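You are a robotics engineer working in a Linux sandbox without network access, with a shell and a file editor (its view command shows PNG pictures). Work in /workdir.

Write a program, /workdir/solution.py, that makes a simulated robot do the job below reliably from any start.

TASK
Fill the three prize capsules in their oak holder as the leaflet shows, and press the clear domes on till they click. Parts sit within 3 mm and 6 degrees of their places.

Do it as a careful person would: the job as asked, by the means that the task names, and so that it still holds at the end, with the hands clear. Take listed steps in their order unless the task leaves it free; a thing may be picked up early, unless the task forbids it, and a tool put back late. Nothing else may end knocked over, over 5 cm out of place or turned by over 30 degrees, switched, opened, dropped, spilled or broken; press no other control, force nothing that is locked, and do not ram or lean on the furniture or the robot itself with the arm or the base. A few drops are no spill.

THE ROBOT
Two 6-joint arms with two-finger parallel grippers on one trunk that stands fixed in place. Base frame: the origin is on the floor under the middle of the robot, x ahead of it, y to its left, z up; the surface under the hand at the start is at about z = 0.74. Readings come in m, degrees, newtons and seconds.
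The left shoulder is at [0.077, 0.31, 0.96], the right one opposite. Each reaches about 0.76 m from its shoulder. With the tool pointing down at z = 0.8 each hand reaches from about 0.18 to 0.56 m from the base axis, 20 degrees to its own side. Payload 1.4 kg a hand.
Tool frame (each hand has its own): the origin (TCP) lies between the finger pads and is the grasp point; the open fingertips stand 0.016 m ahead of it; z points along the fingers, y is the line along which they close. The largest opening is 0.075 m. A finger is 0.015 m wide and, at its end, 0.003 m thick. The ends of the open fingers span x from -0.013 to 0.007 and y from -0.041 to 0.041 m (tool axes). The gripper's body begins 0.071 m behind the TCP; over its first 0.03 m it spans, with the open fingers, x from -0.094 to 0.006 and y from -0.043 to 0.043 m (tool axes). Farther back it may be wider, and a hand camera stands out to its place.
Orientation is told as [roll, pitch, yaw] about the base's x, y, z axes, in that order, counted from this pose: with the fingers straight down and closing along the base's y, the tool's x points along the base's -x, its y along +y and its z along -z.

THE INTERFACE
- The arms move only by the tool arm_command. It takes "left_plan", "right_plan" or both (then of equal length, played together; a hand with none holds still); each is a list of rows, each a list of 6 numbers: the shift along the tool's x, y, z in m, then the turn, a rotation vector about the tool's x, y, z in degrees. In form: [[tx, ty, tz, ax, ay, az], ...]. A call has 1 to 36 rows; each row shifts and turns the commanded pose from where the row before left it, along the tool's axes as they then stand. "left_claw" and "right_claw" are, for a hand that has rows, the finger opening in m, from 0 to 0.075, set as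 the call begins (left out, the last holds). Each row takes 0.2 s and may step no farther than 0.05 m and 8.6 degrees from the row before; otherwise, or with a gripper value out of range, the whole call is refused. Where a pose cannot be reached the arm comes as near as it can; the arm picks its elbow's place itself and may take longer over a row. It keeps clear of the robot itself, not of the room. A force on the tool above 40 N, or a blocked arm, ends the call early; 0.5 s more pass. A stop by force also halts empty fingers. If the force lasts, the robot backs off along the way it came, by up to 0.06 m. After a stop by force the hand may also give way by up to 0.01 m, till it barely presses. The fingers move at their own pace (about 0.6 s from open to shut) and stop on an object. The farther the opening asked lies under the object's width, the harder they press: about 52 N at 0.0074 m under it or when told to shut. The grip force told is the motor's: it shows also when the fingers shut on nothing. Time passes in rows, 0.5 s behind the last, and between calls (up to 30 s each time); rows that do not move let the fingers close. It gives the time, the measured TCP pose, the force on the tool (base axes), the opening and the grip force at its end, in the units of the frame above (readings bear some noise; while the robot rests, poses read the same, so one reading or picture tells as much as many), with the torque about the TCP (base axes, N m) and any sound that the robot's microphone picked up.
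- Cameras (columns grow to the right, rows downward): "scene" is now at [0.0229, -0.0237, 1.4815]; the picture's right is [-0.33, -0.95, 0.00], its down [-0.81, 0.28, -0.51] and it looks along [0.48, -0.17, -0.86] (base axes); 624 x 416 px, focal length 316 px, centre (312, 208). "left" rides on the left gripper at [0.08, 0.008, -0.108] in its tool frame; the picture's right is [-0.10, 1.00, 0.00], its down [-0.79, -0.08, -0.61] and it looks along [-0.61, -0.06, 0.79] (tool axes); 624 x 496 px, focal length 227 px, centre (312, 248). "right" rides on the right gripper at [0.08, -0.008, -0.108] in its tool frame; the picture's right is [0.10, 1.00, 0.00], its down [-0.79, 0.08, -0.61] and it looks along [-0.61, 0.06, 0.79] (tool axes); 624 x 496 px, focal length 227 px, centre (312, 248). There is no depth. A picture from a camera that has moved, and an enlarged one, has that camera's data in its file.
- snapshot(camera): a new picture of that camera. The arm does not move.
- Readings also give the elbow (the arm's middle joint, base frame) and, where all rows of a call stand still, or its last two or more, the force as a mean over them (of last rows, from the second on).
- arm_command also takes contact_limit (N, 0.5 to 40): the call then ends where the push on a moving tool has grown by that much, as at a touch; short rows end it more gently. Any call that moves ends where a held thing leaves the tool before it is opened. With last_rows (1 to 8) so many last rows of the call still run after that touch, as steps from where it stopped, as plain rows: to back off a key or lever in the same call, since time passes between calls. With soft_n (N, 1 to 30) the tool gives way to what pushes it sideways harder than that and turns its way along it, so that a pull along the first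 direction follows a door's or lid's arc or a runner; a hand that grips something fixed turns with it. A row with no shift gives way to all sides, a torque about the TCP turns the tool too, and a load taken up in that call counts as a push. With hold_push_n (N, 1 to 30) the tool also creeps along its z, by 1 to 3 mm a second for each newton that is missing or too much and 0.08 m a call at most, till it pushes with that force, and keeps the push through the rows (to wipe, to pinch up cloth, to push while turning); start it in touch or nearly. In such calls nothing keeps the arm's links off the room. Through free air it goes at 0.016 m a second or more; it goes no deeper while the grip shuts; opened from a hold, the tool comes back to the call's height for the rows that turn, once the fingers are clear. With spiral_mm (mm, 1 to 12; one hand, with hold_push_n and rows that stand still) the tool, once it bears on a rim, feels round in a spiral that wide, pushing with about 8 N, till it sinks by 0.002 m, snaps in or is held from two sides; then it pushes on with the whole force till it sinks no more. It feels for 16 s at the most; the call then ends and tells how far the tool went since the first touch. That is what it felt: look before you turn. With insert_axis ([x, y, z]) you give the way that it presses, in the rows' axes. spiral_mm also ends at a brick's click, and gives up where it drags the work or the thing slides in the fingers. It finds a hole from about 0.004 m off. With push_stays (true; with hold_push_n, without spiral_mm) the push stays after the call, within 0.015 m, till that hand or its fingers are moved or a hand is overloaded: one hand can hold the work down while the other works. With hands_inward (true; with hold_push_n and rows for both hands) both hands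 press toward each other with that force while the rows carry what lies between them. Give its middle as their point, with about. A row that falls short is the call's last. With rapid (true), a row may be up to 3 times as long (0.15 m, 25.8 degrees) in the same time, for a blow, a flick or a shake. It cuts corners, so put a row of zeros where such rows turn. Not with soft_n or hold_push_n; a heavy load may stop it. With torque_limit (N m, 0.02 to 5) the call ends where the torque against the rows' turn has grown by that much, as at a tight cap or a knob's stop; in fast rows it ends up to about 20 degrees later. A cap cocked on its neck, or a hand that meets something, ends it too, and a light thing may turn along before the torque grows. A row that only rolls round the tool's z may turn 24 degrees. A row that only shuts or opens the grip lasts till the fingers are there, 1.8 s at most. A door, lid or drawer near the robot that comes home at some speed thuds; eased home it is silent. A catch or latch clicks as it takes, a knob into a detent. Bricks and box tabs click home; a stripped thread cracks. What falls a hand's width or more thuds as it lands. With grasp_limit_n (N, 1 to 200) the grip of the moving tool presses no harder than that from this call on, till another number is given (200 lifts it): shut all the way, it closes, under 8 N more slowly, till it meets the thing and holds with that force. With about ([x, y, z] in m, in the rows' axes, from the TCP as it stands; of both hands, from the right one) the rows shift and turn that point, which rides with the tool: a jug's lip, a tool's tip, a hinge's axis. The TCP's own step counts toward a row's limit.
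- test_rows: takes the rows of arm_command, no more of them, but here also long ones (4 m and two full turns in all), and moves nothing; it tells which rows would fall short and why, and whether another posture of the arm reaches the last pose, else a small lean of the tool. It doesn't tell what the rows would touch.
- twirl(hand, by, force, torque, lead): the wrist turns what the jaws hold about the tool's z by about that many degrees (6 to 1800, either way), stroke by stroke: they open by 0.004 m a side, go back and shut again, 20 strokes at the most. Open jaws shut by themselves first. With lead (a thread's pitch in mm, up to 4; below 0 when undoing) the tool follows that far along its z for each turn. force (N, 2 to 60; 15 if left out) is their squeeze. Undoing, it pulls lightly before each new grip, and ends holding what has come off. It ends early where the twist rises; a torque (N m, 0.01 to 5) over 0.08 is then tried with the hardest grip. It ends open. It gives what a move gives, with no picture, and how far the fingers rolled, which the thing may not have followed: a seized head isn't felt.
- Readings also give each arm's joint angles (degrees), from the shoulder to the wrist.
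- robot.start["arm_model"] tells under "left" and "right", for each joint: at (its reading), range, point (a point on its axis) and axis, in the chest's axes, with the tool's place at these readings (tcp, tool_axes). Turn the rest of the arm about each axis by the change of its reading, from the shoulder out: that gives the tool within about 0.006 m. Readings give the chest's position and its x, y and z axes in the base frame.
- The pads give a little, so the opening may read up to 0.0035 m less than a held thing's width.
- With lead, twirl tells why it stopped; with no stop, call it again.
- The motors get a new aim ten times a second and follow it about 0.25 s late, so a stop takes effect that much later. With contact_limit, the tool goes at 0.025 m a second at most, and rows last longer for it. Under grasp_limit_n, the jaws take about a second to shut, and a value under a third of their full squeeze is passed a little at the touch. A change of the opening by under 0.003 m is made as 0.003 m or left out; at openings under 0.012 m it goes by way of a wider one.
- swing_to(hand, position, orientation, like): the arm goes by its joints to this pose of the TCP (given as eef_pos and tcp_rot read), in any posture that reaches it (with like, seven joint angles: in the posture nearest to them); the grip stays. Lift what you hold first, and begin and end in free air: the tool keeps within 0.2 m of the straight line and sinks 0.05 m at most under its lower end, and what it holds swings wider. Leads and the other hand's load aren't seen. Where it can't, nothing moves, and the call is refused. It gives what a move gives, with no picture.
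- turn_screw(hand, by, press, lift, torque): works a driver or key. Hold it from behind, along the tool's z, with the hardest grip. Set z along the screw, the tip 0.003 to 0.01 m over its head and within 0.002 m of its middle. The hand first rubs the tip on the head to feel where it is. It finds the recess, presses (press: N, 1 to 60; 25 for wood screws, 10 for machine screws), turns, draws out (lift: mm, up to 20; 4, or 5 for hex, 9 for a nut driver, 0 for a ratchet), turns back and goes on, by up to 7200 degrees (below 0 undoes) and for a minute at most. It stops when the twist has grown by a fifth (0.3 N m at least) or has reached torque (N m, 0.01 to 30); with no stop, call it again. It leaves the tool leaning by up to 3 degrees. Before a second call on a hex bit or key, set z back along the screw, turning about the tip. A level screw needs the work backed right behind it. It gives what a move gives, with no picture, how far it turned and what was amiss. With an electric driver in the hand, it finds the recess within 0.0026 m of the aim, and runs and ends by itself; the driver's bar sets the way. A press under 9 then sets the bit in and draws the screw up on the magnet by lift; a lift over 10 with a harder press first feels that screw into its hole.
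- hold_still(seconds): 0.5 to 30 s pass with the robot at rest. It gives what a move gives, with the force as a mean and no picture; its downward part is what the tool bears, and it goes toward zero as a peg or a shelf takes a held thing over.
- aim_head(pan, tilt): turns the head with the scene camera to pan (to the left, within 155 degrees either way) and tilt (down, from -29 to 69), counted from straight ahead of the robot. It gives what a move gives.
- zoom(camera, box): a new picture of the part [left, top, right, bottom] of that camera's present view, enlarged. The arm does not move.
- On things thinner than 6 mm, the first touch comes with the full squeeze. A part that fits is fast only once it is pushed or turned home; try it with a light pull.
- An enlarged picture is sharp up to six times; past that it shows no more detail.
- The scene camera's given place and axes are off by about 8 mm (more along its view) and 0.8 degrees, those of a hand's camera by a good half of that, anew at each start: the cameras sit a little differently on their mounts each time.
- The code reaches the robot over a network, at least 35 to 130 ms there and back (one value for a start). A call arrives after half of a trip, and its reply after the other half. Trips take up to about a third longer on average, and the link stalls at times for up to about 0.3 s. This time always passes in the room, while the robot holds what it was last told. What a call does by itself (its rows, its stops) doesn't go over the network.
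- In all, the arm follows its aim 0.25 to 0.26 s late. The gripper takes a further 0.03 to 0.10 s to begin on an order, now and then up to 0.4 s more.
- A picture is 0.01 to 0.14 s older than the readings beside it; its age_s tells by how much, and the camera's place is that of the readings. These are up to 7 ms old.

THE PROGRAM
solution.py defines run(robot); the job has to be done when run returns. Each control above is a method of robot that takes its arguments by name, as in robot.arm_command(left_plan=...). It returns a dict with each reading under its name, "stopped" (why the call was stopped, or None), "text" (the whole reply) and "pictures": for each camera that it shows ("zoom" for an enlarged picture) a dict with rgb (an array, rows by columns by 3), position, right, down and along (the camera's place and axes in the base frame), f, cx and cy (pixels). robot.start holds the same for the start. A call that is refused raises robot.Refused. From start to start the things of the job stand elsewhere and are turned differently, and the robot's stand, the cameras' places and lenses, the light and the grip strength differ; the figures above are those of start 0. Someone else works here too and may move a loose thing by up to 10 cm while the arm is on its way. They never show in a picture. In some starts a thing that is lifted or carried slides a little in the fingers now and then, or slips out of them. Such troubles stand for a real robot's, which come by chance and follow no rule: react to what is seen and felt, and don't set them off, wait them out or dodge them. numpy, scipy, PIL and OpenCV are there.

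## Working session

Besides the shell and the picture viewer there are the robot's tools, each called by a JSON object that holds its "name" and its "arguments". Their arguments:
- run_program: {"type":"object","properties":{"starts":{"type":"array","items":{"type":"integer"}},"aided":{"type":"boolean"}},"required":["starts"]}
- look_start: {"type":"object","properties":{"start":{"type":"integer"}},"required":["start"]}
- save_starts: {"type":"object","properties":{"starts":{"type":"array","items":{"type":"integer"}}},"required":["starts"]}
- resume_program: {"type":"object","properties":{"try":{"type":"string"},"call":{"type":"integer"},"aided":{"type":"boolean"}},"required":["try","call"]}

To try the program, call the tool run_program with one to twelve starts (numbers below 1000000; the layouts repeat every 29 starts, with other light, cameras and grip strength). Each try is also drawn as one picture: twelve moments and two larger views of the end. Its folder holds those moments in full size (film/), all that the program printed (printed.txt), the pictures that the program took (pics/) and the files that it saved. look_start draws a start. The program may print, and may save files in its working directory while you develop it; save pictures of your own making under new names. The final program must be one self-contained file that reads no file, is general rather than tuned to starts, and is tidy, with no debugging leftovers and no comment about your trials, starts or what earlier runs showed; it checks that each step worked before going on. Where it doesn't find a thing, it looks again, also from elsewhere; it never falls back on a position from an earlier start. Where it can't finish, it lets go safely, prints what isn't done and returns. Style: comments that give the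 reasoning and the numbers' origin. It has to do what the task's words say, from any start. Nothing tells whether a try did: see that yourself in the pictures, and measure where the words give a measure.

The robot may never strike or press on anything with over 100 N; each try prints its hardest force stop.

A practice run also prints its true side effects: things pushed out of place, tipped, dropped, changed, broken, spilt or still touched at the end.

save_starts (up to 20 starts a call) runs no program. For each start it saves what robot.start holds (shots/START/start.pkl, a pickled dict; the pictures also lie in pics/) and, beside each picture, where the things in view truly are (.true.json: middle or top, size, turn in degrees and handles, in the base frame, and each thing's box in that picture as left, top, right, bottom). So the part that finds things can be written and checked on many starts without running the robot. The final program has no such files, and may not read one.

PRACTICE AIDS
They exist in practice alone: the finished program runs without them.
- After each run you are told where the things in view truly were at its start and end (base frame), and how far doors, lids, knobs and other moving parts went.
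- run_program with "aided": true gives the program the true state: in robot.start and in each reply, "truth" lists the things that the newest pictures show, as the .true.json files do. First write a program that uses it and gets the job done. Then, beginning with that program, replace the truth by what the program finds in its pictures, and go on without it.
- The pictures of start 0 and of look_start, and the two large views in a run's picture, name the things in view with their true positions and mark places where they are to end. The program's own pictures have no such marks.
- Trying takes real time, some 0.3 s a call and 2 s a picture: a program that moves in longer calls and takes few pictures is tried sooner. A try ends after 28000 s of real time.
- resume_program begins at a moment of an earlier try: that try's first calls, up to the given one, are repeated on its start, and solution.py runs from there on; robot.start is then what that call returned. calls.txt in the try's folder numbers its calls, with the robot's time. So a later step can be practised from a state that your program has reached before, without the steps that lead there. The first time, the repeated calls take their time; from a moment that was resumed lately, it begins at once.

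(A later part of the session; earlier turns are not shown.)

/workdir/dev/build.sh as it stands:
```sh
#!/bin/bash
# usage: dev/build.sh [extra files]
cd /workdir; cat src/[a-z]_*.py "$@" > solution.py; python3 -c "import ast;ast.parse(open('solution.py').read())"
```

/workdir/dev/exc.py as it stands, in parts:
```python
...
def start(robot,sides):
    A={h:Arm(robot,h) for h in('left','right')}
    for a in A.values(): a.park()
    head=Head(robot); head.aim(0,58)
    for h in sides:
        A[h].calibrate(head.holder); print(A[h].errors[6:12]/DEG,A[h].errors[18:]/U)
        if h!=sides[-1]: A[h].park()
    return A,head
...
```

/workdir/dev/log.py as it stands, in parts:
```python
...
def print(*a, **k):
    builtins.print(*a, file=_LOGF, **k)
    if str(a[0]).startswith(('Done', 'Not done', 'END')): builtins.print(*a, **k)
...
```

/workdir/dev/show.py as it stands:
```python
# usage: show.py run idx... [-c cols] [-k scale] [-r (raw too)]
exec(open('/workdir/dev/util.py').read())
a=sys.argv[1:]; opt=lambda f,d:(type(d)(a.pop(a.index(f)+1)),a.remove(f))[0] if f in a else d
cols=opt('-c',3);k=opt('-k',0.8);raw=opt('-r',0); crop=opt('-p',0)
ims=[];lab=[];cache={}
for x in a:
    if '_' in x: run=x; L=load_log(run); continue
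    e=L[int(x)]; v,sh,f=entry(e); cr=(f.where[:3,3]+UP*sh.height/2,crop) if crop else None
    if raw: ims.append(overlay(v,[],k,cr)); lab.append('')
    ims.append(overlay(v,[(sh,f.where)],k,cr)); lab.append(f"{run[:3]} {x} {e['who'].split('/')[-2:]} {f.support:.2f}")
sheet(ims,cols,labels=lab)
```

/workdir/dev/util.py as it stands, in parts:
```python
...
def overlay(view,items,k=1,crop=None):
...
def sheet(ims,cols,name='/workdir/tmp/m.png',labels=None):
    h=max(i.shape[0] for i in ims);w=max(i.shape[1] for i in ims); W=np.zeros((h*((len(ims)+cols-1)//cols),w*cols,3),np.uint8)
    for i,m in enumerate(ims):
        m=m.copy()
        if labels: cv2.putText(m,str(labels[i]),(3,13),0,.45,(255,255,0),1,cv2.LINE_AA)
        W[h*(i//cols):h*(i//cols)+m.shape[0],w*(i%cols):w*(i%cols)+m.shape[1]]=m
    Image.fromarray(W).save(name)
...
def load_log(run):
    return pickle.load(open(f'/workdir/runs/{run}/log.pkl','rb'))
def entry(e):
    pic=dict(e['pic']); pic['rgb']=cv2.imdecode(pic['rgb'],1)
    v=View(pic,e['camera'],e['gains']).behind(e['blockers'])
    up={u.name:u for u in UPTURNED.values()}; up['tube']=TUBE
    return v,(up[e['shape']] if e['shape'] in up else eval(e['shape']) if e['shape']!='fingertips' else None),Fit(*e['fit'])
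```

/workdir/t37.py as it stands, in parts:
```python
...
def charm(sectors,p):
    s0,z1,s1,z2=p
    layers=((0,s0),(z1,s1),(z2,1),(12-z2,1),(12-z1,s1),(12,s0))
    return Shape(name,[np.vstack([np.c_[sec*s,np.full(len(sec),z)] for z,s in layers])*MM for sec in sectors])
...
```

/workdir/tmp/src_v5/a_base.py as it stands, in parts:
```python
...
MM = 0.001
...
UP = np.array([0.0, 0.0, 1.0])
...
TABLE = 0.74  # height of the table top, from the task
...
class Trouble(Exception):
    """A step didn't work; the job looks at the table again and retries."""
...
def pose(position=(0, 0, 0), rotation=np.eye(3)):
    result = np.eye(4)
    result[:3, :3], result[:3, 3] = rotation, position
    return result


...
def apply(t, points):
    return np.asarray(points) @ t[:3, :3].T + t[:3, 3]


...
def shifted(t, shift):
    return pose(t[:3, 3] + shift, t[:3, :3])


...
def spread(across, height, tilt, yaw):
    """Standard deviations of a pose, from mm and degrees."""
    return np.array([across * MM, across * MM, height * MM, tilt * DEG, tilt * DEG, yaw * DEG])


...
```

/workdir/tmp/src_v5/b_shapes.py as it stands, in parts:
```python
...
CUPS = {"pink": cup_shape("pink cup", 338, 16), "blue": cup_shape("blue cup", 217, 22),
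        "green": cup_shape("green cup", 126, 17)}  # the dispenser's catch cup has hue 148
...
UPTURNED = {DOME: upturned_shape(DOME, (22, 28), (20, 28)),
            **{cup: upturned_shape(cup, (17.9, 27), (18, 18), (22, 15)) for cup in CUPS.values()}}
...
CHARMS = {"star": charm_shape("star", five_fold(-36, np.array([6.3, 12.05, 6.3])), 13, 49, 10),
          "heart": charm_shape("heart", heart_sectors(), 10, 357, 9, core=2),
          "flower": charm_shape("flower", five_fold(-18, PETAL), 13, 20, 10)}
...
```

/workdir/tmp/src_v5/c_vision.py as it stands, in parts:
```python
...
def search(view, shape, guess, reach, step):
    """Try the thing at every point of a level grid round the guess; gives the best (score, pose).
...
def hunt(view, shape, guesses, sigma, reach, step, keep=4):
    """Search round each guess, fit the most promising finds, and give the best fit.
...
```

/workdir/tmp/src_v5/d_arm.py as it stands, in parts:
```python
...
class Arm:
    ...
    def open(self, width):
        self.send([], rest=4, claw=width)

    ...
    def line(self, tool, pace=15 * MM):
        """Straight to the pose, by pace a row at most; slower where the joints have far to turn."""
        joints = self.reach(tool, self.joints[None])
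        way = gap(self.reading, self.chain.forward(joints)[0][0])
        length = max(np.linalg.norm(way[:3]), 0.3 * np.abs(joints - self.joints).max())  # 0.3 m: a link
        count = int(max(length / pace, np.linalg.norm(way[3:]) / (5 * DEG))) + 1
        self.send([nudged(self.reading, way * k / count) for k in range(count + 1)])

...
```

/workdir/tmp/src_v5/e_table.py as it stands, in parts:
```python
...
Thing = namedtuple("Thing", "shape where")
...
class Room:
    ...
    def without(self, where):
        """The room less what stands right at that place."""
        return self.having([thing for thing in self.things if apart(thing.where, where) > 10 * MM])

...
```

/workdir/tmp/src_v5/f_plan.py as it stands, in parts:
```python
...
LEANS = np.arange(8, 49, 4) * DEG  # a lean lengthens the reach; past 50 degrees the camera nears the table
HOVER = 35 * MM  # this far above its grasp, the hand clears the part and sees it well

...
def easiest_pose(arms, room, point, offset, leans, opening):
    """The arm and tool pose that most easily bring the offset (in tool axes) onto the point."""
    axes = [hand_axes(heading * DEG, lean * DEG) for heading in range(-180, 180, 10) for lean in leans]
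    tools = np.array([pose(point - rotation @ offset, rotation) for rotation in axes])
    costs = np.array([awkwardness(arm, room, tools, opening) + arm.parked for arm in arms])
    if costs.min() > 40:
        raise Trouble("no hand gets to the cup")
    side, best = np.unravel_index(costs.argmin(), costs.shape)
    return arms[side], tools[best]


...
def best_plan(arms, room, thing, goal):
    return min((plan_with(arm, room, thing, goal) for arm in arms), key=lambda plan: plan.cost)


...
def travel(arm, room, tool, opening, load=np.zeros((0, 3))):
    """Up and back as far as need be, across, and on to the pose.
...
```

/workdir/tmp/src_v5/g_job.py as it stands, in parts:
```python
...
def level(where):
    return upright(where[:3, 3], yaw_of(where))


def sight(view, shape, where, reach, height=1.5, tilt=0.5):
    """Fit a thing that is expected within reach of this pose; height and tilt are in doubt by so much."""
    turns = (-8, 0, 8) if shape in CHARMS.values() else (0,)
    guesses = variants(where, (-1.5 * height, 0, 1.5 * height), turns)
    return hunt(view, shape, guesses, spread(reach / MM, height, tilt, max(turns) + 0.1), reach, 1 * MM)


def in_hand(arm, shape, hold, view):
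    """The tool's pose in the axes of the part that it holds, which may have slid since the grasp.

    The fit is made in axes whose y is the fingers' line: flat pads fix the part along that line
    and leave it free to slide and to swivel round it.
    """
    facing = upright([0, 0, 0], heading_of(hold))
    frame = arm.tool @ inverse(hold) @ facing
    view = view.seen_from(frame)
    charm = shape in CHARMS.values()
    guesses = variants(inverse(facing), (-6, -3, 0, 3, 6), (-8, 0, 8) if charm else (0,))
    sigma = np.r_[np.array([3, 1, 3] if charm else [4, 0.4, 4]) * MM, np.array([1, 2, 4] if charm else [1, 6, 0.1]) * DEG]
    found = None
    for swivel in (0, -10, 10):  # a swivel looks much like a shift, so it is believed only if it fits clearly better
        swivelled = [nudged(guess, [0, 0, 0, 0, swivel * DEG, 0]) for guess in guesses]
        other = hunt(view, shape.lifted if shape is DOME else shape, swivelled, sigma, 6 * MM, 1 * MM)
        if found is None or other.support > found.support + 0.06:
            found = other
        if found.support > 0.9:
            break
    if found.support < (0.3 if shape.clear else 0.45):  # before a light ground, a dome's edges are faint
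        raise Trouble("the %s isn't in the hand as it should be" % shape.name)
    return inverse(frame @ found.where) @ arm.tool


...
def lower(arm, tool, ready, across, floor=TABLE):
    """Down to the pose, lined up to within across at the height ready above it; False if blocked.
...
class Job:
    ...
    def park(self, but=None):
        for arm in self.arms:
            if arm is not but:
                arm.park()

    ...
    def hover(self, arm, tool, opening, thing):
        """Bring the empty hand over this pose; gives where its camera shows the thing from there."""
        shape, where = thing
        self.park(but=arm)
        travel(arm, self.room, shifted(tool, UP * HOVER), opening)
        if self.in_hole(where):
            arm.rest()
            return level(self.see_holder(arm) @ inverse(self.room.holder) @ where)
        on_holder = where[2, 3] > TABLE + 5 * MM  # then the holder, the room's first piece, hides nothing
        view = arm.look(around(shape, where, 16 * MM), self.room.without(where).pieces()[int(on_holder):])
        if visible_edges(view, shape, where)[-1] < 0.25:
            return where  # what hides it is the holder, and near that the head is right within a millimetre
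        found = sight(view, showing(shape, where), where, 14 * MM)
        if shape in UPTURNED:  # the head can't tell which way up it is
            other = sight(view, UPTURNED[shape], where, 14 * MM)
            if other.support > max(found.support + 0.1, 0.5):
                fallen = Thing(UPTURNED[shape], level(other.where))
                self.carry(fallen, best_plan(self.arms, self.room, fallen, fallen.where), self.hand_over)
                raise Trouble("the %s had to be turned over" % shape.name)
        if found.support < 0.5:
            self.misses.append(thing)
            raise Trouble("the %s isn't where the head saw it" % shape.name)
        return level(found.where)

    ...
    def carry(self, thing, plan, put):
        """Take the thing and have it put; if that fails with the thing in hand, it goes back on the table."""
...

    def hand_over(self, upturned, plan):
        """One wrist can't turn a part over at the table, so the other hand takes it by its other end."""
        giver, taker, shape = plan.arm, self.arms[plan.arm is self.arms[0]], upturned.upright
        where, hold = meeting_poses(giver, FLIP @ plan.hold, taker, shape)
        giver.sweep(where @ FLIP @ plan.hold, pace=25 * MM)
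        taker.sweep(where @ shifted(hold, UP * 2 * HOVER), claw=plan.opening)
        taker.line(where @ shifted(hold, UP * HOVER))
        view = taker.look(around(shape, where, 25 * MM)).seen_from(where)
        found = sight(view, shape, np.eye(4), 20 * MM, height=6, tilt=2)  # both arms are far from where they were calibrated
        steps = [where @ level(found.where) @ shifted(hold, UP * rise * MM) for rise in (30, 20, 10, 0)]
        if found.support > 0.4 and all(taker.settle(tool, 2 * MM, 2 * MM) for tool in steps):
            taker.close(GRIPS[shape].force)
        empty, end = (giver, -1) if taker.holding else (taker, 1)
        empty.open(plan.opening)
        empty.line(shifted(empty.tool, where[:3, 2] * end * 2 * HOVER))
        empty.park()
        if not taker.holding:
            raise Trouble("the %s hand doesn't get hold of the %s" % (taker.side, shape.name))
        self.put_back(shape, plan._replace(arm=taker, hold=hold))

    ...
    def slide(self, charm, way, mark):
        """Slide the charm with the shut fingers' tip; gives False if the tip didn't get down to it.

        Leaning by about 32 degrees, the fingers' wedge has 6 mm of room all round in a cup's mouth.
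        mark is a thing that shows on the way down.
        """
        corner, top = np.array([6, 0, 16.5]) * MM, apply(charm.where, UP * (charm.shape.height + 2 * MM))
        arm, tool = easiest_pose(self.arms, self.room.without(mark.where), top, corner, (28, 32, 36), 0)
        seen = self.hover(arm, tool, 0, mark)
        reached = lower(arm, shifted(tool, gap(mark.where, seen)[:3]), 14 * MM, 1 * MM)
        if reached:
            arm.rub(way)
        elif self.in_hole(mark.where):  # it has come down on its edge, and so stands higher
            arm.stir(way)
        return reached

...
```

```bash
cd /workdir; for r in runs/058_*; do echo == $r; grep -E "SLIP|Trying|!!|EXC|set_down|settle -> False|hand_over" $r/log.txt | grep -v snap | cut -c1-150 | uniq -c; echo "slides $(grep -c '^slide' $r/log.txt) turns $(grep -c '^turn_cup' $r/log.txt) snaps $(grep -c snap $r/log.txt) press $(grep 'press ->' $r/log.txt | tr -d '\n')"; done
```

```text
== runs/058_start103
      1    settle -> False n 4 miss [-2.6  1.8 -8.3  0.1  0.4  0.1] F [-1.2, 1.5, -0.5]
      1    settle -> False n 4 miss [-2.2  2.7 -8.5  0.2 -0.3 -0. ] F [-1.8, 2.0, 1.6]
slides 17 turns 2 snaps 3 press    press -> n 6 clicked 1   press -> n 6 clicked 1   press -> n 6 clicked 1
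== runs/058_start104
      1 Trying again: the pink cup isn't where the head saw it
      1 carry flower at [574.6  85.6 740. ] set_down left cost 3.8 lean 20 goal [350.   0.] yaw 18  (call 398, t 725, cpu 85)
      1    settle -> False n 9 miss [-2.2  1.  -0.2 -0.6 -1.3 -0. ] F [-0.6, 0.0, 0.1]
slides 12 turns 3 snaps 3 press    press -> n 5 clicked 1   press -> n 6 clicked 1   press -> n 6 clicked 1
== runs/058_start106
slides 9 turns 3 snaps 3 press    press -> n 6 clicked 1   press -> n 6 clicked 1   press -> n 6 clicked 1
== runs/058_start110
      1 carry star at [ 662.1 -198.9  740. ] set_down right cost 5.1 lean 36 goal [350.   0.] yaw -76  (call 156, t 285, cpu 44)
slides 5 turns 2 snaps 3 press    press -> n 6 clicked 1   press -> n 6 clicked 1   press -> n 5 clicked 1
== runs/058_start111
slides 5 turns 3 snaps 3 press    press -> n 6 clicked 1   press -> n 7 clicked 1   press -> n 6 clicked 1
== runs/058_start112
slides 10 turns 2 snaps 3 press    press -> n 5 clicked 1   press -> n 6 clicked 1   press -> n 6 clicked 1
== runs/058_start113
      1 Trying again: the pink cup isn't where the head saw it
slides 1 turns 4 snaps 3 press    press -> n 6 clicked 1   press -> n 7 clicked 1   press -> n 6 clicked 1
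== runs/058_start114
      1    settle -> False n 3 miss [-0.7  0.  -8.2  0.1  0.3  0.1] F [-2.7, -0.4, 4.7]
      1 Trying again: the dome isn't where the head saw it
slides 12 turns 2 snaps 3 press    press -> n 6 clicked 1   press -> n 6 clicked 1   press -> n 6 clicked 1
== runs/058_start115
      1 Trying again: the blue cup isn't where the head saw it
slides 7 turns 3 snaps 3 press    press -> n 6 clicked 1   press -> n 6 clicked 1   press -> n 6 clicked 1
== runs/058_start116
slides 10 turns 3 snaps 3 press    press -> n 6 clicked 1   press -> n 6 clicked 1   press -> n 6 clicked 1
```

View /workdir/runs/058_start114/film.png

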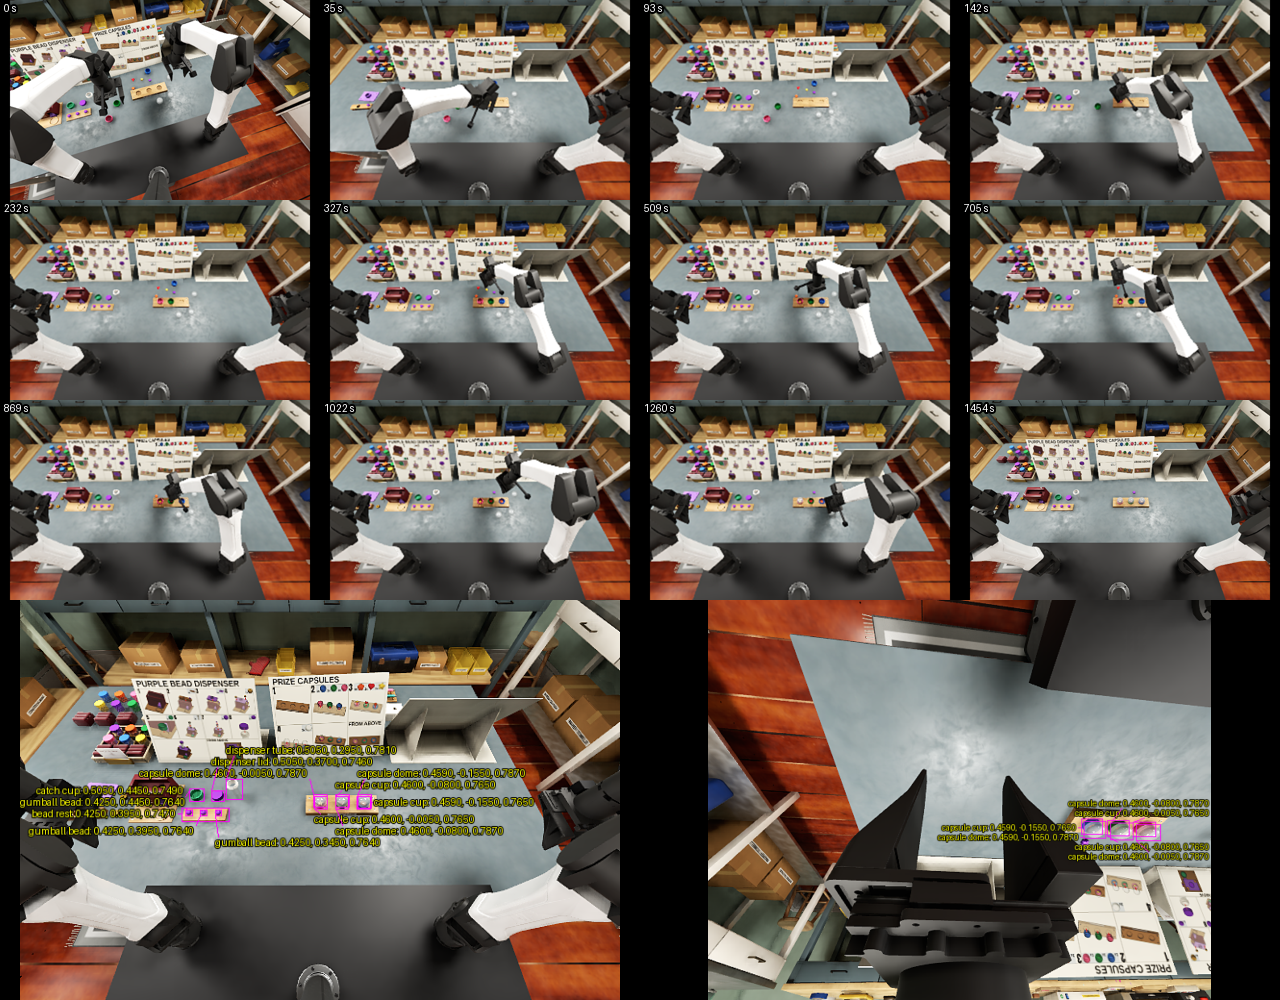

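```bash
cd /workdir; grep -E "^slide|charm_in|settle -> False|^turn_cup|== fit" runs/058_start103/log.txt | cut -c1-110 | head -70; echo; grep -E "^slide|charm_in|settle -> False|^turn_cup|== fit" runs/058_start114/log.txt | cut -c1-110 | grep -B4 -A5 False
cat > dev/ex20.py <<'E'

_run2 = run
def run(robot):
    robot.start['pictures'] = {s: robot.snapshot(camera=s)['pictures'][s] for s in ('left', 'right')}
    _run2(robot)
E
dev/build.sh dev/log.py dev/ex20.py
```

```text
achieve == fit_cup pink cup   (call 53, t 93, cpu 20)
achieve == fit_cup green cup   (call 90, t 170, cpu 29)
   settle -> False n 4 miss [-2.6  1.8 -8.3  0.1  0.4  0.1] F [-1.2, 1.5, -0.5]
achieve == fit_cup blue cup   (call 142, t 258, cpu 37)
   settle -> False n 4 miss [-2.2  2.7 -8.5  0.2 -0.3 -0. ] F [-1.8, 2.0, 1.6]
achieve == fit_charm star pink cup   (call 191, t 348, cpu 49)
   [62] charm_in hand: rel cup [ 0.2 -1.4] yaw -2.0  cup 
slide [-0.2  1.4] pink cup  (call 238, t 428, cpu 56)
   [66] charm_in hand: rel cup [ 1.7 -1.8] yaw -2.0  cup 
slide [-2.2  2.4] pink cup  (call 264, t 465, cpu 59)
   [70] charm_in hand: rel cup [-0.7  2.2] yaw -1.0  cup 
slide [ 0.4 -2.4] pink cup  (call 286, t 497, cpu 61)
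   [74] charm_in hand: rel cup [1.7 0.1] yaw -1.0  cup 
slide [-2.5 -0.3] pink cup  (call 311, t 533, cpu 63)
   [78] charm_in hand: rel cup [-2.5 -0.2] yaw 0.0  cup 
slide [2.5 0. ] pink cup  (call 335, t 567, cpu 64)
   [82] charm_in hand: rel cup [ 1.8 -2. ] yaw 0.0  cup 
slide [-2.4  2.5] pink cup  (call 355, t 596, cpu 66)
   [86] charm_in hand: rel cup [-2.4 -0.3] yaw 0.0  cup 
slide [2.6 0.9] pink cup  (call 378, t 630, cpu 68)
   [90] charm_in hand: rel cup [0.6 1. ] yaw 0.0  cup 
   [92] charm_in head: rel cup [0.6 0.9] yaw -0.0  cup 
achieve == fit_charm heart green cup   (call 402, t 670, cpu 71)
   [103] charm_in hand: rel cup [-0.4 -1.5] yaw 4.0  cup 
slide [0.4 1.5] green cup  (call 443, t 741, cpu 78)
   [107] charm_in hand: rel cup [ 0.8 -0.6] yaw 5.0  cup 
slide [-1.   0.8] green cup  (call 466, t 778, cpu 81)
   [111] charm_in hand: rel cup [-0.1 -0.3] yaw 5.0  cup 
turn_cup -5.0  (call 487, t 814, cpu 83)
   [115] charm_in hand: rel cup [ 0.2 -0.1] yaw 0.0  cup 
   [117] charm_in head: rel cup [0.2 0.1] yaw -0.0  cup 
achieve == fit_charm flower blue cup   (call 509, t 859, cpu 86)
   [128] charm_in hand: rel cup [-2.1  1.9] yaw 20.0  cup 
slide [ 2.1 -1.9] blue cup  (call 552, t 935, cpu 95)
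   [132] charm_in hand: rel cup [1.5 1.8] yaw 20.0  cup 
slide [-2.  -2.4] blue cup  (call 575, t 977, cpu 98)
   [136] charm_in hand: rel cup [-1.2 -0. ] yaw 20.0  cup 
slide [ 1.1 -0.6] blue cup  (call 596, t 1018, cpu 101)
   [140] charm_in hand: rel cup [-0.9 -1.4] yaw 20.0  cup 
slide [1.1 1.2] blue cup  (call 620, t 1061, cpu 104)
   [144] charm_in hand: rel cup [1.8 0.3] yaw 20.0  cup 
slide [-2.2 -0.5] blue cup  (call 639, t 1098, cpu 108)
   [148] charm_in hand: rel cup [0.  1.2] yaw 20.0  cup 
slide [-0.4 -1.8] blue cup  (call 664, t 1145, cpu 111)
   [152] charm_in hand: rel cup [-2.4 -0.3] yaw 20.0  cup 
slide [ 2.8 -0.2] blue cup  (call 686, t 1186, cpu 114)
   [156] charm_in hand: rel cup [2.3 1.8] yaw 20.0  cup 
slide [-2.6 -2.9] blue cup  (call 708, t 1228, cpu 118)
   [160] charm_in hand: rel cup [-1.  -0.2] yaw 20.0  cup 
turn_cup -20.0  (call 728, t 1267, cpu 121)
   [164] charm_in hand: rel cup [-0.4 -0. ] yaw 0.0  cup 
   [166] charm_in head: rel cup [-0.3 -0.2] yaw 72.0  cup 
achieve == fit_dome star pink cup   (call 751, t 1317, cpu 125)
   [168] charm_in head: rel cup [0.8 0.9] yaw 0.0  cup 
achieve == fit_dome heart green cup   (call 821, t 1447, cpu 137)
   [181] charm_in head: rel cup [0.3 0.3] yaw -2.0  cup 
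achieve == fit_dome flower blue cup   (call 889, t 1572, cpu 147)
   [194] charm_in head: rel cup [-0.3 -0.2] yaw 1.0  cup 

achieve == fit_cup pink cup   (call 53, t 93, cpu 21)
achieve == fit_cup green cup   (call 86, t 164, cpu 28)
achieve == fit_cup blue cup   (call 125, t 233, cpu 34)
   settle -> False n 3 miss [-0.7  0.  -8.2  0.1  0.3  0.1] F [-2.7, -0.4, 4.7]
achieve == fit_charm star pink cup   (call 172, t 315, cpu 43)
   [58] charm_in hand: rel cup [-1.5  0.9] yaw 66.0  cup 
slide [ 1.5 -0.9] pink cup  (call 215, t 386, cpu 49)
   [62] charm_in hand: rel cup [0.  1.8] yaw 66.0  cup 
slide [-0.  -2.4] pink cup  (call 241, t 431, cpu 51)
```

{"name": "resume_program", "arguments": {"try": "051_start1", "call": 653, "aided": true}}

```text
start 1: the program ran to its end; ended at 2353 s after 448 calls; force stops 0; side effects: none; picture: runs/059_start1/film.png
truly, at the start (base frame, m): capsule cup middle [0.278, 0.215, 0.754], turned 48.0 degrees; puffy star charm middle [0.59, 0.282, 0.746], turned 76.0 degrees; capsule cup middle [0.422, 0.224, 0.754], turned 36.0 degrees; puffy heart charm middle [0.385, -0.135, 0.746], turned 124.0 degrees; capsule cup middle [0.571, 0.404, 0.754], turned -153.0 degrees; puffy flower charm middle [0.473, 0.36, 0.746], turned 7.0 degrees; capsule dome middle [0.339, 0.066, 0.754], turned 111.0 degrees; capsule dome middle [0.563, -0.272, 0.754], turned -7.0 degrees; capsule dome middle [0.538, -0.083, 0.754], turned -39.0 degrees; dispenser tube middle [0.505, 0.445, 0.781], turned -90.0 degrees; gumball bead middle [0.425, 0.495, 0.764], turned -90.0 degrees; gumball bead middle [0.425, 0.545, 0.764], turned -90.0 degrees; bead rest middle [0.425, 0.545, 0.747], turned -90.0 degrees; dispenser lid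 middle [0.505, 0.52, 0.746], turned -90.0 degrees; puffy butterfly charm middle [0.551, 0.04, 0.746], turned -78.0 degrees; gumball bead middle [0.425, 0.595, 0.764], turned -90.0 degrees
truly, at the end (base frame, m): capsule cup middle [0.46, 0.146, 0.765], turned 36.0 degrees; puffy star charm middle [0.258, 0.087, 0.75], turned -129.0 degrees; capsule cup middle [0.461, 0.07, 0.765], turned -32.0 degrees; puffy heart charm middle [0.363, -0.131, 0.746], turned -71.0 degrees; capsule cup middle [0.46, -0.006, 0.765], turned 162.0 degrees; puffy flower charm middle [0.267, -0.127, 0.746], turned -91.0 degrees; capsule dome middle [0.358, 0.069, 0.754], turned 111.0 degrees; capsule dome middle [0.297, 0.005, 0.754], turned -57.0 degrees; capsule dome middle [0.289, -0.038, 0.754], turned 83.0 degrees; gumball bead middle [0.425, 0.545, 0.764], turned -90.0 degrees; gumball bead middle [0.425, 0.495, 0.764], turned -90.0 degrees; gumball bead middle [0.425, 0.595, 0.764], turned -90.0 degrees; bead rest middle [0.425, 0.545, 0.747], turned -90.0 degrees; dispenser tube middle [0.505, 0.445, 0.781], turned -90.0 degrees; dispenser lid middle [0.505, 0.52, 0.746], turned -90.0 degrees; catch cup middle [0.505, 0.595, 0.749], turned -90.0 degrees
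Not done: the star in the pink cup, and what comes after it.
END calls 446 t 2352.9 cpu 160
```

```bash
cd /workdir; export OMP_NUM_THREADS=1 OPENBLAS_NUM_THREADS=1; grep -A22 "== fit_charm star" runs/059_start1/log.txt | cut -c1-200
cat > dev/t86.py <<'E'
import re,glob,numpy as np,sys
np.set_printoptions(precision=1,suppress=True,linewidth=200)
rows=[]
for f in sorted(sum([glob.glob(f'/workdir/runs/{p}_*/log.txt') for p in sys.argv[1:]],[])):
    last=None;cmd=None;grp=0
    for l in open(f):
        if '== fit_' in l or l.startswith('turn_cup'): last=cmd=None; grp+=('== fit' in l)
        m=re.search(r'charm_in hand: rel cup \[(.*?)\]',l)
        if m:
            p=np.array(m[1].split(),float)
            if cmd is not None and last is not None: rows.append((f.split('/')[-2],grp,last,cmd,p))
            last=p;cmd=None
        m=re.match(r'slide \[(.*?)\] \w+ cup',l)
        if m: cmd=np.array(m[1].split(),float)
C=np.array([r[3] for r in rows]);M=np.array([r[4]-r[2] for r in rows]);n=np.linalg.norm(C,axis=1);u=C/n[:,None]
al=(M*u).sum(1);ac=M[:,0]*-u[:,1]+M[:,1]*u[:,0]
print(len(rows))
for lo,hi in ((0,1.2),(1.2,1.6),(1.6,2),(2,2.6),(2.6,3.5),(3.5,9)):
    k=(n>=lo)&(n<hi); print(lo,hi,k.sum(),'cmd %.2f along %.2f sd %.2f across sd %.2f'%(n[k].mean(),al[k].mean(),al[k].std(),ac[k].std()))
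ang=np.degrees(np.arctan2(u[:,1],u[:,0]))
for a in range(-180,180,45):
    k=(np.abs((ang-a+180)%360-180)<22.5)&(n<3.5); print(a,k.sum(),'excess %.2f sd %.2f across %.2f sd %.2f'%((al-n)[k].mean(),(al-n)[k].std(),ac[k].mean(),ac[k].std()))
import itertools
for key,g in itertools.groupby(range(len(rows)),lambda i:rows[i][:2]):
    g=list(g)
    if len(g)>2: print(key,'excess',(al-n)[g],'across',ac[g])
E
python3 dev/t86.py 052 058
```

```text
achieve == fit_charm star pink cup   (call 196, t 1761, cpu 44)
   [54] g/in_place/sight pink cup sup 0.91 vis 1.00 off [-0.7  0.8 -0.  -0.1  0.4 -0. ] at [466.8 140.3 751. ] yaw 0.3
   in_place -> True TRUTH [0.46, 0.146, 0.765] yaw 126 tilt 0 cup TRUTH [0.46, 0.146, 0.765] yaw 126 tilt 0
   filled -> False
   survey -> star(265,83) heart(372,-137) flower(278,-133) dome(313,0) dome(364,62) dome(303,-44) tube(510,439)
   [55] find/g/close_up star sup 0.45 vis 1.00 off [ 3.8  1.   0.  -0.   0.   3.8] at [269.1  84.9 740. ] yaw 57.8
   loop [-11. -11.  15. -10. -12.]
   close_up -> yaw -158.2 TRUTH [0.258, 0.087, 0.75] yaw -39 tilt 90
carry star at [269.1  84.9 740. ] put_charm left cost 2.4 lean 20 goal [467.5 139.5] yaw -6  (call 201, t 1761, cpu 47)
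   [56] reach_for/hover/sight star sup 0.39 vis 1.00 off [ -5.  -12.9   2.6   0.    0.  -12.8] at [264.1  72.  742.6] yaw -171.0
Trying again: the star isn't where the head saw it
   [57] g/in_place/sight pink cup sup 0.92 vis 1.00 off [-0.5  0.8 -0.3 -0.1  0.4 -0. ] at [467.  140.3 750.7] yaw 0.3
   in_place -> True TRUTH [0.46, 0.146, 0.765] yaw 126 tilt 0 cup TRUTH [0.46, 0.146, 0.765] yaw 126 tilt 0
   filled -> False
   survey -> star(265,83) heart(372,-137) flower(277,-133) dome(313,0) dome(365,62) dome(302,-45) tube(510,439)
   [58] find/g/close_up star sup 0.52 vis 1.00 off [ -0.3   0.8   0.    0.    0.  -37.2] at [265.   84.7 740. ] yaw 16.8
   loop [  1. -11. -12.  11.  -9.]
   close_up -> yaw -127.2 TRUTH [0.258, 0.087, 0.75] yaw -39 tilt 90
carry star at [265.   84.7 740. ] put_charm left cost 1.9 lean 20 goal [467.5 139.5] yaw 0  (call 211, t 1780, cpu 51)
   [59] reach_for/hover/sight star sup 0.33 vis 1.00 off [ -7.2 -15.2  -1.4  -0.   -0.  -10.6] at [257.8  69.6 738.6] yaw -137.8
Trying again: the star isn't where the head saw it
   [60] g/in_place/sight pink cup sup 0.91 vis 1.00 off [-0.7  0.8 -0.  -0.1  0.4 -0. ] at [466.8 140.3 751. ] yaw 0.3
   in_place -> True TRUTH [0.46, 0.146, 0.765] yaw 126 tilt 0 cup TRUTH [0.46, 0.146, 0.765] yaw 126 tilt 0
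156
0 1.2 14 cmd 0.93 along 0.50 sd 0.76 across sd 1.19
1.2 1.6 31 cmd 1.41 along 1.25 sd 1.17 across sd 1.06
1.6 2 22 cmd 1.77 along 1.19 sd 1.01 across sd 1.11
2 2.6 31 cmd 2.29 along 1.78 sd 1.21 across sd 1.23
2.6 3.5 31 cmd 2.90 along 2.77 sd 1.05 across sd 1.13
3.5 9 27 cmd 4.08 along 3.22 sd 1.05 across sd 1.12
-180 18 excess -0.13 sd 1.23 across -0.18 sd 0.71
-135 12 excess 0.03 sd 0.76 across -0.06 sd 0.91
-90 16 excess -0.71 sd 1.06 across 0.14 sd 1.28
-45 17 excess -0.34 sd 0.85 across 0.46 sd 1.44
0 18 excess -0.39 sd 1.04 across 0.13 sd 0.85
45 12 excess -0.73 sd 1.46 across -0.63 sd 1.01
90 16 excess -0.67 sd 1.15 across -0.40 sd 1.53
135 20 excess 0.11 sd 0.73 across 0.17 sd 0.95
('052_start101', 6) excess [-1.9 -1.6 -0.3 -0.5 -0.2  0.9] across [ 2.7 -1.3 -3.   0.3 -0.3  0.9]
('052_start102', 4) excess [ 0.1  0.4 -0.3 -0.7  1.2  0.8] across [ 1.1  1.1  1.1 -1.9 -1.   0.7]
('052_start103', 5) excess [-0.8  0.6  0.4] across [-0.8 -1.4 -0. ]
('052_start103', 6) excess [-3.  -0.4 -0.5 -0.3] across [ 2.  -1.6 -0.9  0.1]
('052_start104', 4) excess [0.9 1.9 0.1] across [0.5 0.3 0.3]
('052_start105', 4) excess [-1.5 -1.2  3.1 -0.5] across [ 0.2 -0.2 -1.2 -0.7]
('052_start105', 5) excess [-0.1 -1.3 -1.7 -1.9] across [1.  0.  0.1 0.3]
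('052_start108', 4) excess [-1.3  0.7  0.4] across [ 0.5 -0.2  0.3]
('052_start108', 6) excess [ 0.5 -1.3  0.4  0.7 -1.1 -0.1] across [-1.1  0.   3.1 -1.2  0.4 -0.2]
('052_start109', 4) excess [-2.4 -2.  -1.1] across [-2.5  0.6  0.2]
('052_start109', 6) excess [ 0.3  1.3  0.9 -0.8] across [ 1.1 -1.7 -0.3  0.3]
('052_start110', 5) excess [-2.5 -3.6 -1.9] across [2.9 0.  0.1]
('058_start103', 4) excess [-2.   1.3  0.   1.7  1.8  0.7  0.5] across [-1.4 -0.9  2.  -0.2 -1.8  1.9  0.2]
('058_start103', 6) excess [-0.1 -0.  -0.3  1.4 -0.7  0.1  1.7 -0.2] across [ 2.3 -0.9 -1.1 -0.8 -1.3 -2.   2.4 -1.1]
('058_start104', 4) excess [-1.4 -1.1 -1.6] across [-1.   0.  -0.3]
('058_start104', 6) excess [ 0.1  1.3 -3.2 -3.1 -0.1 -0.5 -1.8  0. ] across [-2.2  0.1 -0.4  0.3  0.3 -0.5  1.1 -1.4]
('058_start106', 5) excess [-0.2 -0.7 -0.7] across [ 1.  -2.2  1. ]
('058_start106', 6) excess [-0.3 -1.9 -0.9] across [-1.2 -2.7  0.1]
('058_start110', 4) excess [-1.6 -2.1 -0.9] across [ 0.6  0.2 -0.7]
('058_start112', 6) excess [-1.1 -0.1 -0.2 -0.2 -1.3  0.8 -1.3 -1.7] across [-0.9  1.2 -2.1  1.3  1.  -1.5 -0.4 -0.1]
('058_start114', 4) excess [-0.9  0.6  1.3 -0.6 -3.8 -1.2] across [ 1.5  1.8 -0.7 -1.6 -0.1  0.1]
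('058_start114', 5) excess [ 0.1  0.9 -1.5 -0.9] across [ 2.5  0.3  0.3 -0.5]
('058_start115', 5) excess [ 0.1  0.6 -0.5] across [-1.6 -0.2  0.1]
('058_start115', 6) excess [-1.5 -1.5 -1.2] across [ 0.3  0.4 -0.2]
('058_start116', 4) excess [ 0.1 -2.1 -0.8 -1.4  0.5 -0.3] across [ 1.7  1.9 -1.8 -0.1 -0.5  0.6]
('058_start116', 6) excess [ 0.1  0.1 -0.6] across [ 2.  -1.2  0.6]
```

```bash
cd /workdir; export OMP_NUM_THREADS=1 OPENBLAS_NUM_THREADS=1; grep -A3 "LOOK green" runs/057_start3/log.txt | cut -c1-200; grep -B1 "LOOK green" runs/057_start3/log.txt | cut -c1-200; i=$(grep -A1 "LOOK green" runs/057_start3/log.txt | tail -1 | sed 's/.*\[\([0-9]*\)\] reach.*/\1/'); python3 dev/show.py 057_start3 $i 059_start1 56 59 -c 3 -k 0.7 -r 0;  grep -E "Trying|survey" runs/059_start1/log.txt | cut -c1-120 | tail -22 | uniq -c
```

```text
LOOK green cup TRUTH [0.284, 0.03, 0.761] yaw 132 tilt 72
   [23] reach_for/hover/sight green cup sup 0.45 vis 1.00 off [-1.  11.3  0.4 -0.2 -0.3  0. ] at [272.8  36.8 740.4] yaw 0.0
   [24] reach_for/hover/sight upturned green cup sup 0.50 vis 1.00 off [ 1.  12.4 -0.4  0.1  0.1  0. ] at [274.9  38.  739.6] yaw 0.0
Trying again the green cup isn't where the head saw it
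   survey -> pink(462,348) blue(462,257) green(273,25) star(444,-133) heart(373,-26) flower(450,-399) tube(498,438) dome(289,-54) dome(321,-154) dome(330,-98)
LOOK green cup TRUTH [0.284, 0.03, 0.761] yaw 132 tilt 72
      1 Trying again: no star shows
      1    survey -> heart(372,-137) flower(277,-133) dome(313,0) dome(364,62) dome(303,-44) tube(510,439)
      1    survey -> heart(375,-136) flower(277,-134) tube(511,440) dome(312,0) dome(363,61) dome(304,-44)
      1 Trying again: no star shows
      1    survey -> heart(372,-137) flower(277,-134) dome(313,0) dome(365,62) dome(302,-45) tube(510,439)
      1    survey -> heart(372,-137) flower(277,-134) tube(511,440) dome(312,0) dome(363,61) dome(303,-44)
      1 Trying again: no star shows
      1    survey -> heart(372,-137) flower(277,-133) dome(313,0) dome(365,62) dome(303,-44) tube(510,439)
      1    survey -> heart(372,-137) flower(277,-134) tube(511,440) dome(312,0) dome(363,61) dome(303,-44)
      1 Trying again: no star shows
      1    survey -> heart(372,-138) flower(277,-134) dome(313,0) dome(364,62) dome(303,-44) tube(510,439)
      1    survey -> heart(372,-137) flower(277,-134) tube(511,440) dome(312,0) dome(363,61) dome(303,-44)
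      1 Trying again: no star shows
      1    survey -> heart(372,-137) flower(277,-133) dome(313,0) dome(365,62) dome(303,-44) tube(510,439)
      1    survey -> heart(375,-136) flower(277,-134) tube(511,440) dome(312,0) dome(303,-44) dome(363,61)
      1 Trying again: no star shows
      1    survey -> heart(372,-137) flower(277,-133) dome(313,0) dome(364,62) dome(302,-45) tube(510,439)
      1    survey -> heart(372,-137) flower(277,-134) tube(511,440) dome(312,0) dome(363,61) dome(303,-44)
      1 Trying again: no star shows
      1    survey -> heart(372,-137) flower(277,-134) dome(313,0) dome(365,62) dome(301,-45) tube(510,439)
      1    survey -> heart(375,-135) flower(277,-134) tube(511,440) dome(312,0) dome(363,61) dome(303,-44)
      1 Trying again: no star shows
```

View /workdir/tmp/m.png

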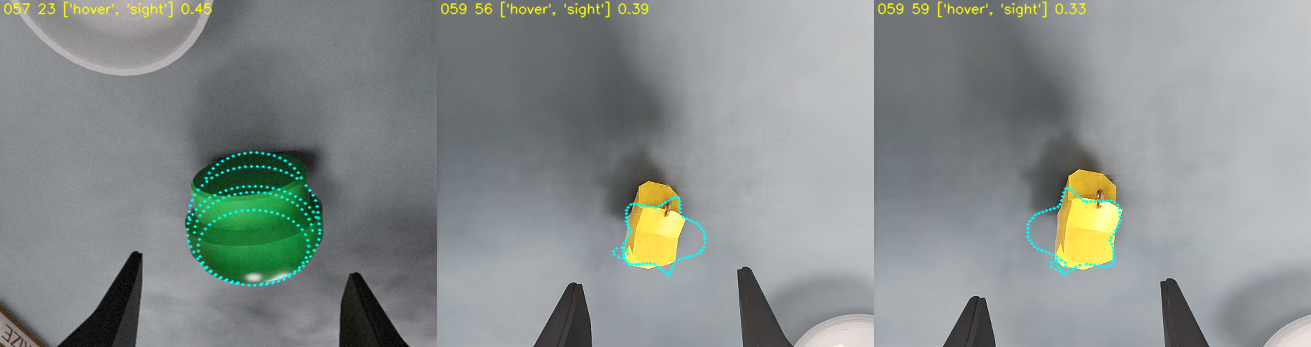

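```bash
cd /workdir; export OMP_NUM_THREADS=1 OPENBLAS_NUM_THREADS=1
cat > dev/t87.py <<'E'
exec(open('/workdir/dev/util.py').read())
def on_its_side(view, shape, where):
    tilt, spins = (90, range(0, 360 // shape.folds, 24)) if shape in CHARMS.values() else (72, [0])
    guesses = []
    for angles in product(spins, [tilt], range(0, 360, 20)):
        axes = Rotation.from_euler("zyz", angles, degrees=True).as_matrix()
        points = shape.points @ axes.T
        guesses.append(pose(where[:3, 3] - [*points.mean(0)[:2], points[:, 2].min()], axes))
    return hunt(view, shape, guesses, spread(14, 1.5, 6, 10), 16 * MM, 2 * MM)
ims=[];lab=[]
for run,idx in (('057_start3',[23]),('059_start1',[56,59]),('055_start1',[13,15,22])):
    L=load_log(run)
    for i in idx:
        e=L[i]; v,sh,f=entry(e); t0=time.time(); w=e['guesses'][len(e['guesses'])//2]
        g=on_its_side(v,sh,w); print(run,i,sh.name,round(f.support,2),round(g.support,2),g.where[:3,2],round(time.time()-t0,1))
        ims.append(overlay(v,[(sh,g.where)],.6)); lab.append('%.2f'%g.support)
sheet(ims,3,labels=lab)
S=[]
for run in sorted(glob.glob('/workdir/runs/058_*')):
    for e in load_log(run.split('/')[-1]):
        if e['who'].endswith('hover/sight') and 'upturned' not in e['shape']:
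            S.append((e['shape'],e['fit'][1]))
            if e['fit'][1]<.7 and e['shape']!='DOME':
                v,sh,f=entry(e); print(run[-3:],e['shape'],round(f.support,2),round(on_its_side(v,sh,e['guesses'][len(e['guesses'])//2]).support,2))
for k in sorted({s for s,_ in S}): print(k,np.sort([b for a,b in S if a==k]))
E
python3 dev/t87.py
```

```text
057_start3 23 green cup 0.45 0.88 [0.14 0.94 0.31] 0.6
059_start1 56 star 0.39 0.93 [-0.78  0.63 -0.01] 0.5
059_start1 59 star 0.33 0.92 [-0.78  0.63 -0.01] 0.5
055_start1 13 pink cup 0.89 0.58 [ 0.71 -0.71 -0.02] 1.6
055_start1 15 blue cup 0.41 0.37 [-0.72 -0.62  0.3 ] 0.7
055_start1 22 green cup 0.81 0.56 [0.31 0.92 0.24] 0.7
104 CUPS['pink'] 0.04 0.19
113 CUPS['pink'] 0.07 0.1
115 CUPS['blue'] 0.25 0.37
CHARMS['flower'] [0.81 0.88 0.9  0.9  0.91 0.92 0.92 0.94 0.96 0.97 0.98]
CHARMS['heart'] [0.83 0.84 0.86 0.88 0.9  0.9  0.91 0.92 0.93 0.95 0.96]
CHARMS['star'] [0.86 0.86 0.87 0.88 0.88 0.88 0.89 0.9  0.91 0.94 0.94]
CUPS['blue'] [0.25 0.75 0.78 0.85 0.85 0.88 0.88 0.89 0.9  0.9  0.94]
CUPS['green'] [0.76 0.82 0.84 0.84 0.87 0.89 0.9  0.9  0.91 0.92]
CUPS['pink'] [0.04 0.07 0.79 0.81 0.84 0.85 0.85 0.86 0.86 0.88 0.89 0.92]
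DOME [0.16 0.58 0.58 0.58 0.6  0.6  0.61 0.62 0.63 0.63 0.63 0.64 0.64 0.64 0.64 0.65 0.65 0.65 0.65 0.66 0.66 0.66 0.67 0.67 0.68 0.69 0.69 0.69 0.7  0.73 0.79]
```

View /workdir/tmp/m.png

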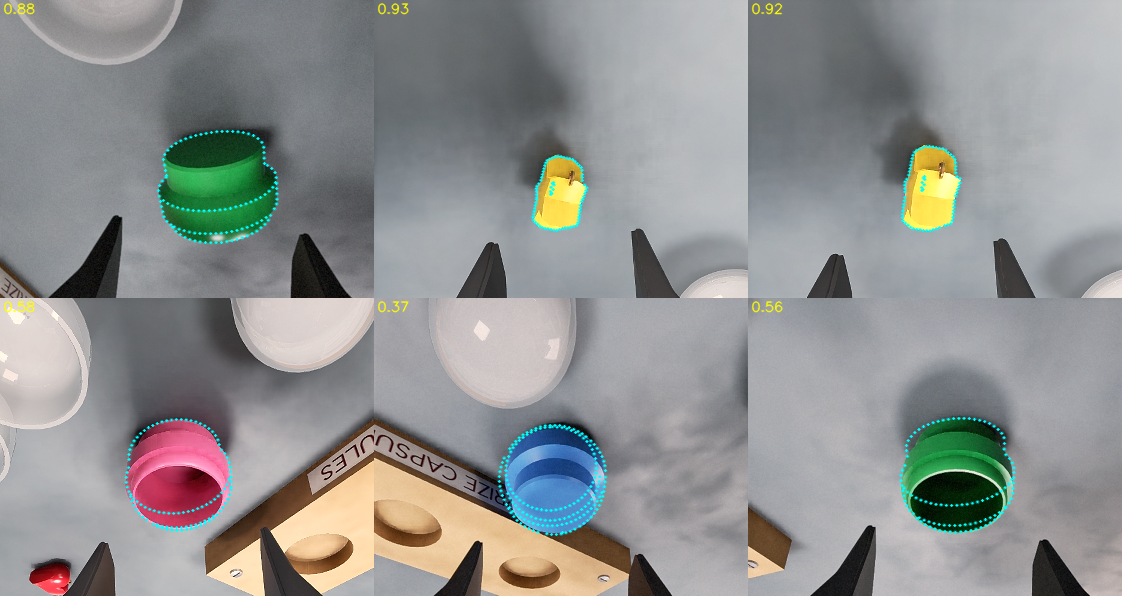

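```bash
cd /workdir; python3 - <<'E'
p='src/g_job.py'; s=open(p).read()
s=s.replace('''def in_hand(arm, shape, hold, view):''','''def sight_on_side(view, shape, where):
    """Fit a charm that stands on its edge, or a cup that lies on the edges of its foot and its band."""
    tilt, spins = (90, range(0, 360 // shape.folds, 24)) if shape in CHARMS.values() else (72, [0])
    guesses = []
    for angles in product(spins, [tilt], range(0, 360, 20)):
        axes = Rotation.from_euler("zyz", angles, degrees=True).as_matrix()
        points = shape.points @ axes.T
        guesses.append(pose(where[:3, 3] - [*points.mean(0)[:2], points[:, 2].min()], axes))
    return hunt(view, shape, guesses, spread(14, 1.5, 6, 10), 16 * MM, 2 * MM)


def in_hand(arm, shape, hold, view):''')
a=s.index("        if shape in UPTURNED:  # the head can't tell"); b=s.index("        if found.support < 0.5:\n            self.misses")
s=s[:a]+'''        if found.support < 0.75 and self.set_right(view, thing, max(found.support + 0.1, 0.55)):
            raise Trouble("the %s had to be set upright" % shape.name)
'''+s[b:]
s=s.replace('''    def hand_over(self, upturned, plan):''','''    def set_right(self, view, thing, support):
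        """A part may have fallen on its side or its head, which only a hand's view tells; gives whether it had."""
        shape, where = thing
        if shape in (*CUPS.values(), *CHARMS.values()):
            found = sight_on_side(view, shape, where)
            if found.support > max(support, 0.7):
                self.tip_over(Thing(shape, found.where), self.room.without(where))
                return True
        if shape in UPTURNED:
            found = sight(view, UPTURNED[shape], where, 14 * MM)
            if found.support > support:
                fallen = Thing(UPTURNED[shape], level(found.where))
                self.carry(fallen, best_plan(self.arms, self.room, fallen, fallen.where), self.hand_over)
                return True
        return False

    def tip_over(self, thing, room):
        """On its side a part is too high for a fingertip that passes over where its top should be."""
        shape, where = thing
        way = where[:3, 2] * [-1, -1, 0] / np.linalg.norm(where[:2, 2])  # from its top toward its foot
        start = apply(where, UP * shape.height / 2) - way * (shape.radius + 10 * MM)
        start[2] = TABLE + shape.height + 4 * MM
        arm, tool = easiest_pose(self.arms, room, start, TIP, (16, 20, 24), 0)
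        self.park(but=arm)
        travel(arm, self.room, shifted(tool, UP * HOVER), 0)
        if lower(arm, tool, 14 * MM, 2 * MM):
            arm.line(shifted(arm.tool, way * (shape.radius + 22 * MM)), pace=3 * MM)
        arm.line(shifted(arm.tool, UP * HOVER))

    def hand_over(self, upturned, plan):''')
s=s.replace('''        corner, top = np.array([6, 0, 16.5]) * MM, apply(charm.where, UP * (charm.shape.height + 2 * MM))
        arm, tool = easiest_pose(self.arms, self.room.without(mark.where), top, corner, (28, 32, 36), 0)''','''        top = apply(charm.where, UP * (charm.shape.height + 2 * MM))
        arm, tool = easiest_pose(self.arms, self.room.without(mark.where), top, TIP, (28, 32, 36), 0)''')
open(p,'w').write(s)
p='src/f_plan.py'; s=open(p).read()
s=s.replace('''HOVER = 35 * MM  #''','''TIP = np.array([6, 0, 16.5]) * MM  # the corner of the shut fingers that is lowest when they lean
HOVER = 35 * MM  #''')
s=s.replace('raise Trouble("no hand gets to the cup")','raise Trouble("no hand gets there")')
open(p,'w').write(s)
E
dev/build.sh dev/log.py dev/ex20.py
```

```text
(no output)
```

{"name": "resume_program", "arguments": {"try": "051_start1", "call": 653, "aided": true}}

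```text
start 1: the program ran to its end; ended at 2144 s after 388 calls; force stops 0; side effects: none; picture: runs/060_start1/film.png
truly, at the start (base frame, m): capsule cup middle [0.278, 0.215, 0.754], turned 48.0 degrees; puffy star charm middle [0.59, 0.282, 0.746], turned 76.0 degrees; capsule cup middle [0.422, 0.224, 0.754], turned 36.0 degrees; puffy heart charm middle [0.385, -0.135, 0.746], turned 124.0 degrees; capsule cup middle [0.571, 0.404, 0.754], turned -153.0 degrees; puffy flower charm middle [0.473, 0.36, 0.746], turned 7.0 degrees; capsule dome middle [0.339, 0.066, 0.754], turned 111.0 degrees; capsule dome middle [0.563, -0.272, 0.754], turned -7.0 degrees; capsule dome middle [0.538, -0.083, 0.754], turned -39.0 degrees; dispenser tube middle [0.505, 0.445, 0.781], turned -90.0 degrees; gumball bead middle [0.425, 0.495, 0.764], turned -90.0 degrees; gumball bead middle [0.425, 0.545, 0.764], turned -90.0 degrees; bead rest middle [0.425, 0.545, 0.747], turned -90.0 degrees; dispenser lid middle [0.505, 0.52, 0.746], turned -90.0 degrees; puffy butterfly charm middle [0.551, 0.04, 0.746], turned -78.0 degrees; gumball bead middle [0.425, 0.595, 0.764], turned -90.0 degrees
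truly, at the end (base frame, m): capsule cup middle [0.46, 0.146, 0.765], turned 35.0 degrees; puffy star charm middle [0.198, 0.137, 0.75], turned -100.0 degrees; capsule cup middle [0.46, 0.069, 0.765], turned -31.0 degrees; puffy heart charm middle [0.363, -0.131, 0.746], turned -71.0 degrees; capsule cup middle [0.46, -0.005, 0.765], turned 161.0 degrees; puffy flower charm middle [0.267, -0.127, 0.746], turned -91.0 degrees; capsule dome middle [0.358, 0.069, 0.754], turned 111.0 degrees; capsule dome middle [0.297, 0.005, 0.754], turned -57.0 degrees; capsule dome middle [0.289, -0.038, 0.754], turned 83.0 degrees; gumball bead middle [0.425, 0.545, 0.764], turned -90.0 degrees; gumball bead middle [0.425, 0.495, 0.764], turned -90.0 degrees; gumball bead middle [0.425, 0.595, 0.764], turned -90.0 degrees; bead rest middle [0.425, 0.545, 0.747], turned -90.0 degrees; dispenser tube middle [0.505, 0.445, 0.781], turned -90.0 degrees; dispenser lid middle [0.505, 0.52, 0.746], turned -90.0 degrees; catch cup middle [0.505, 0.595, 0.749], turned -90.0 degrees
Not done: the star in the pink cup, and what comes after it.
END calls 386 t 2138.5 cpu 116
```

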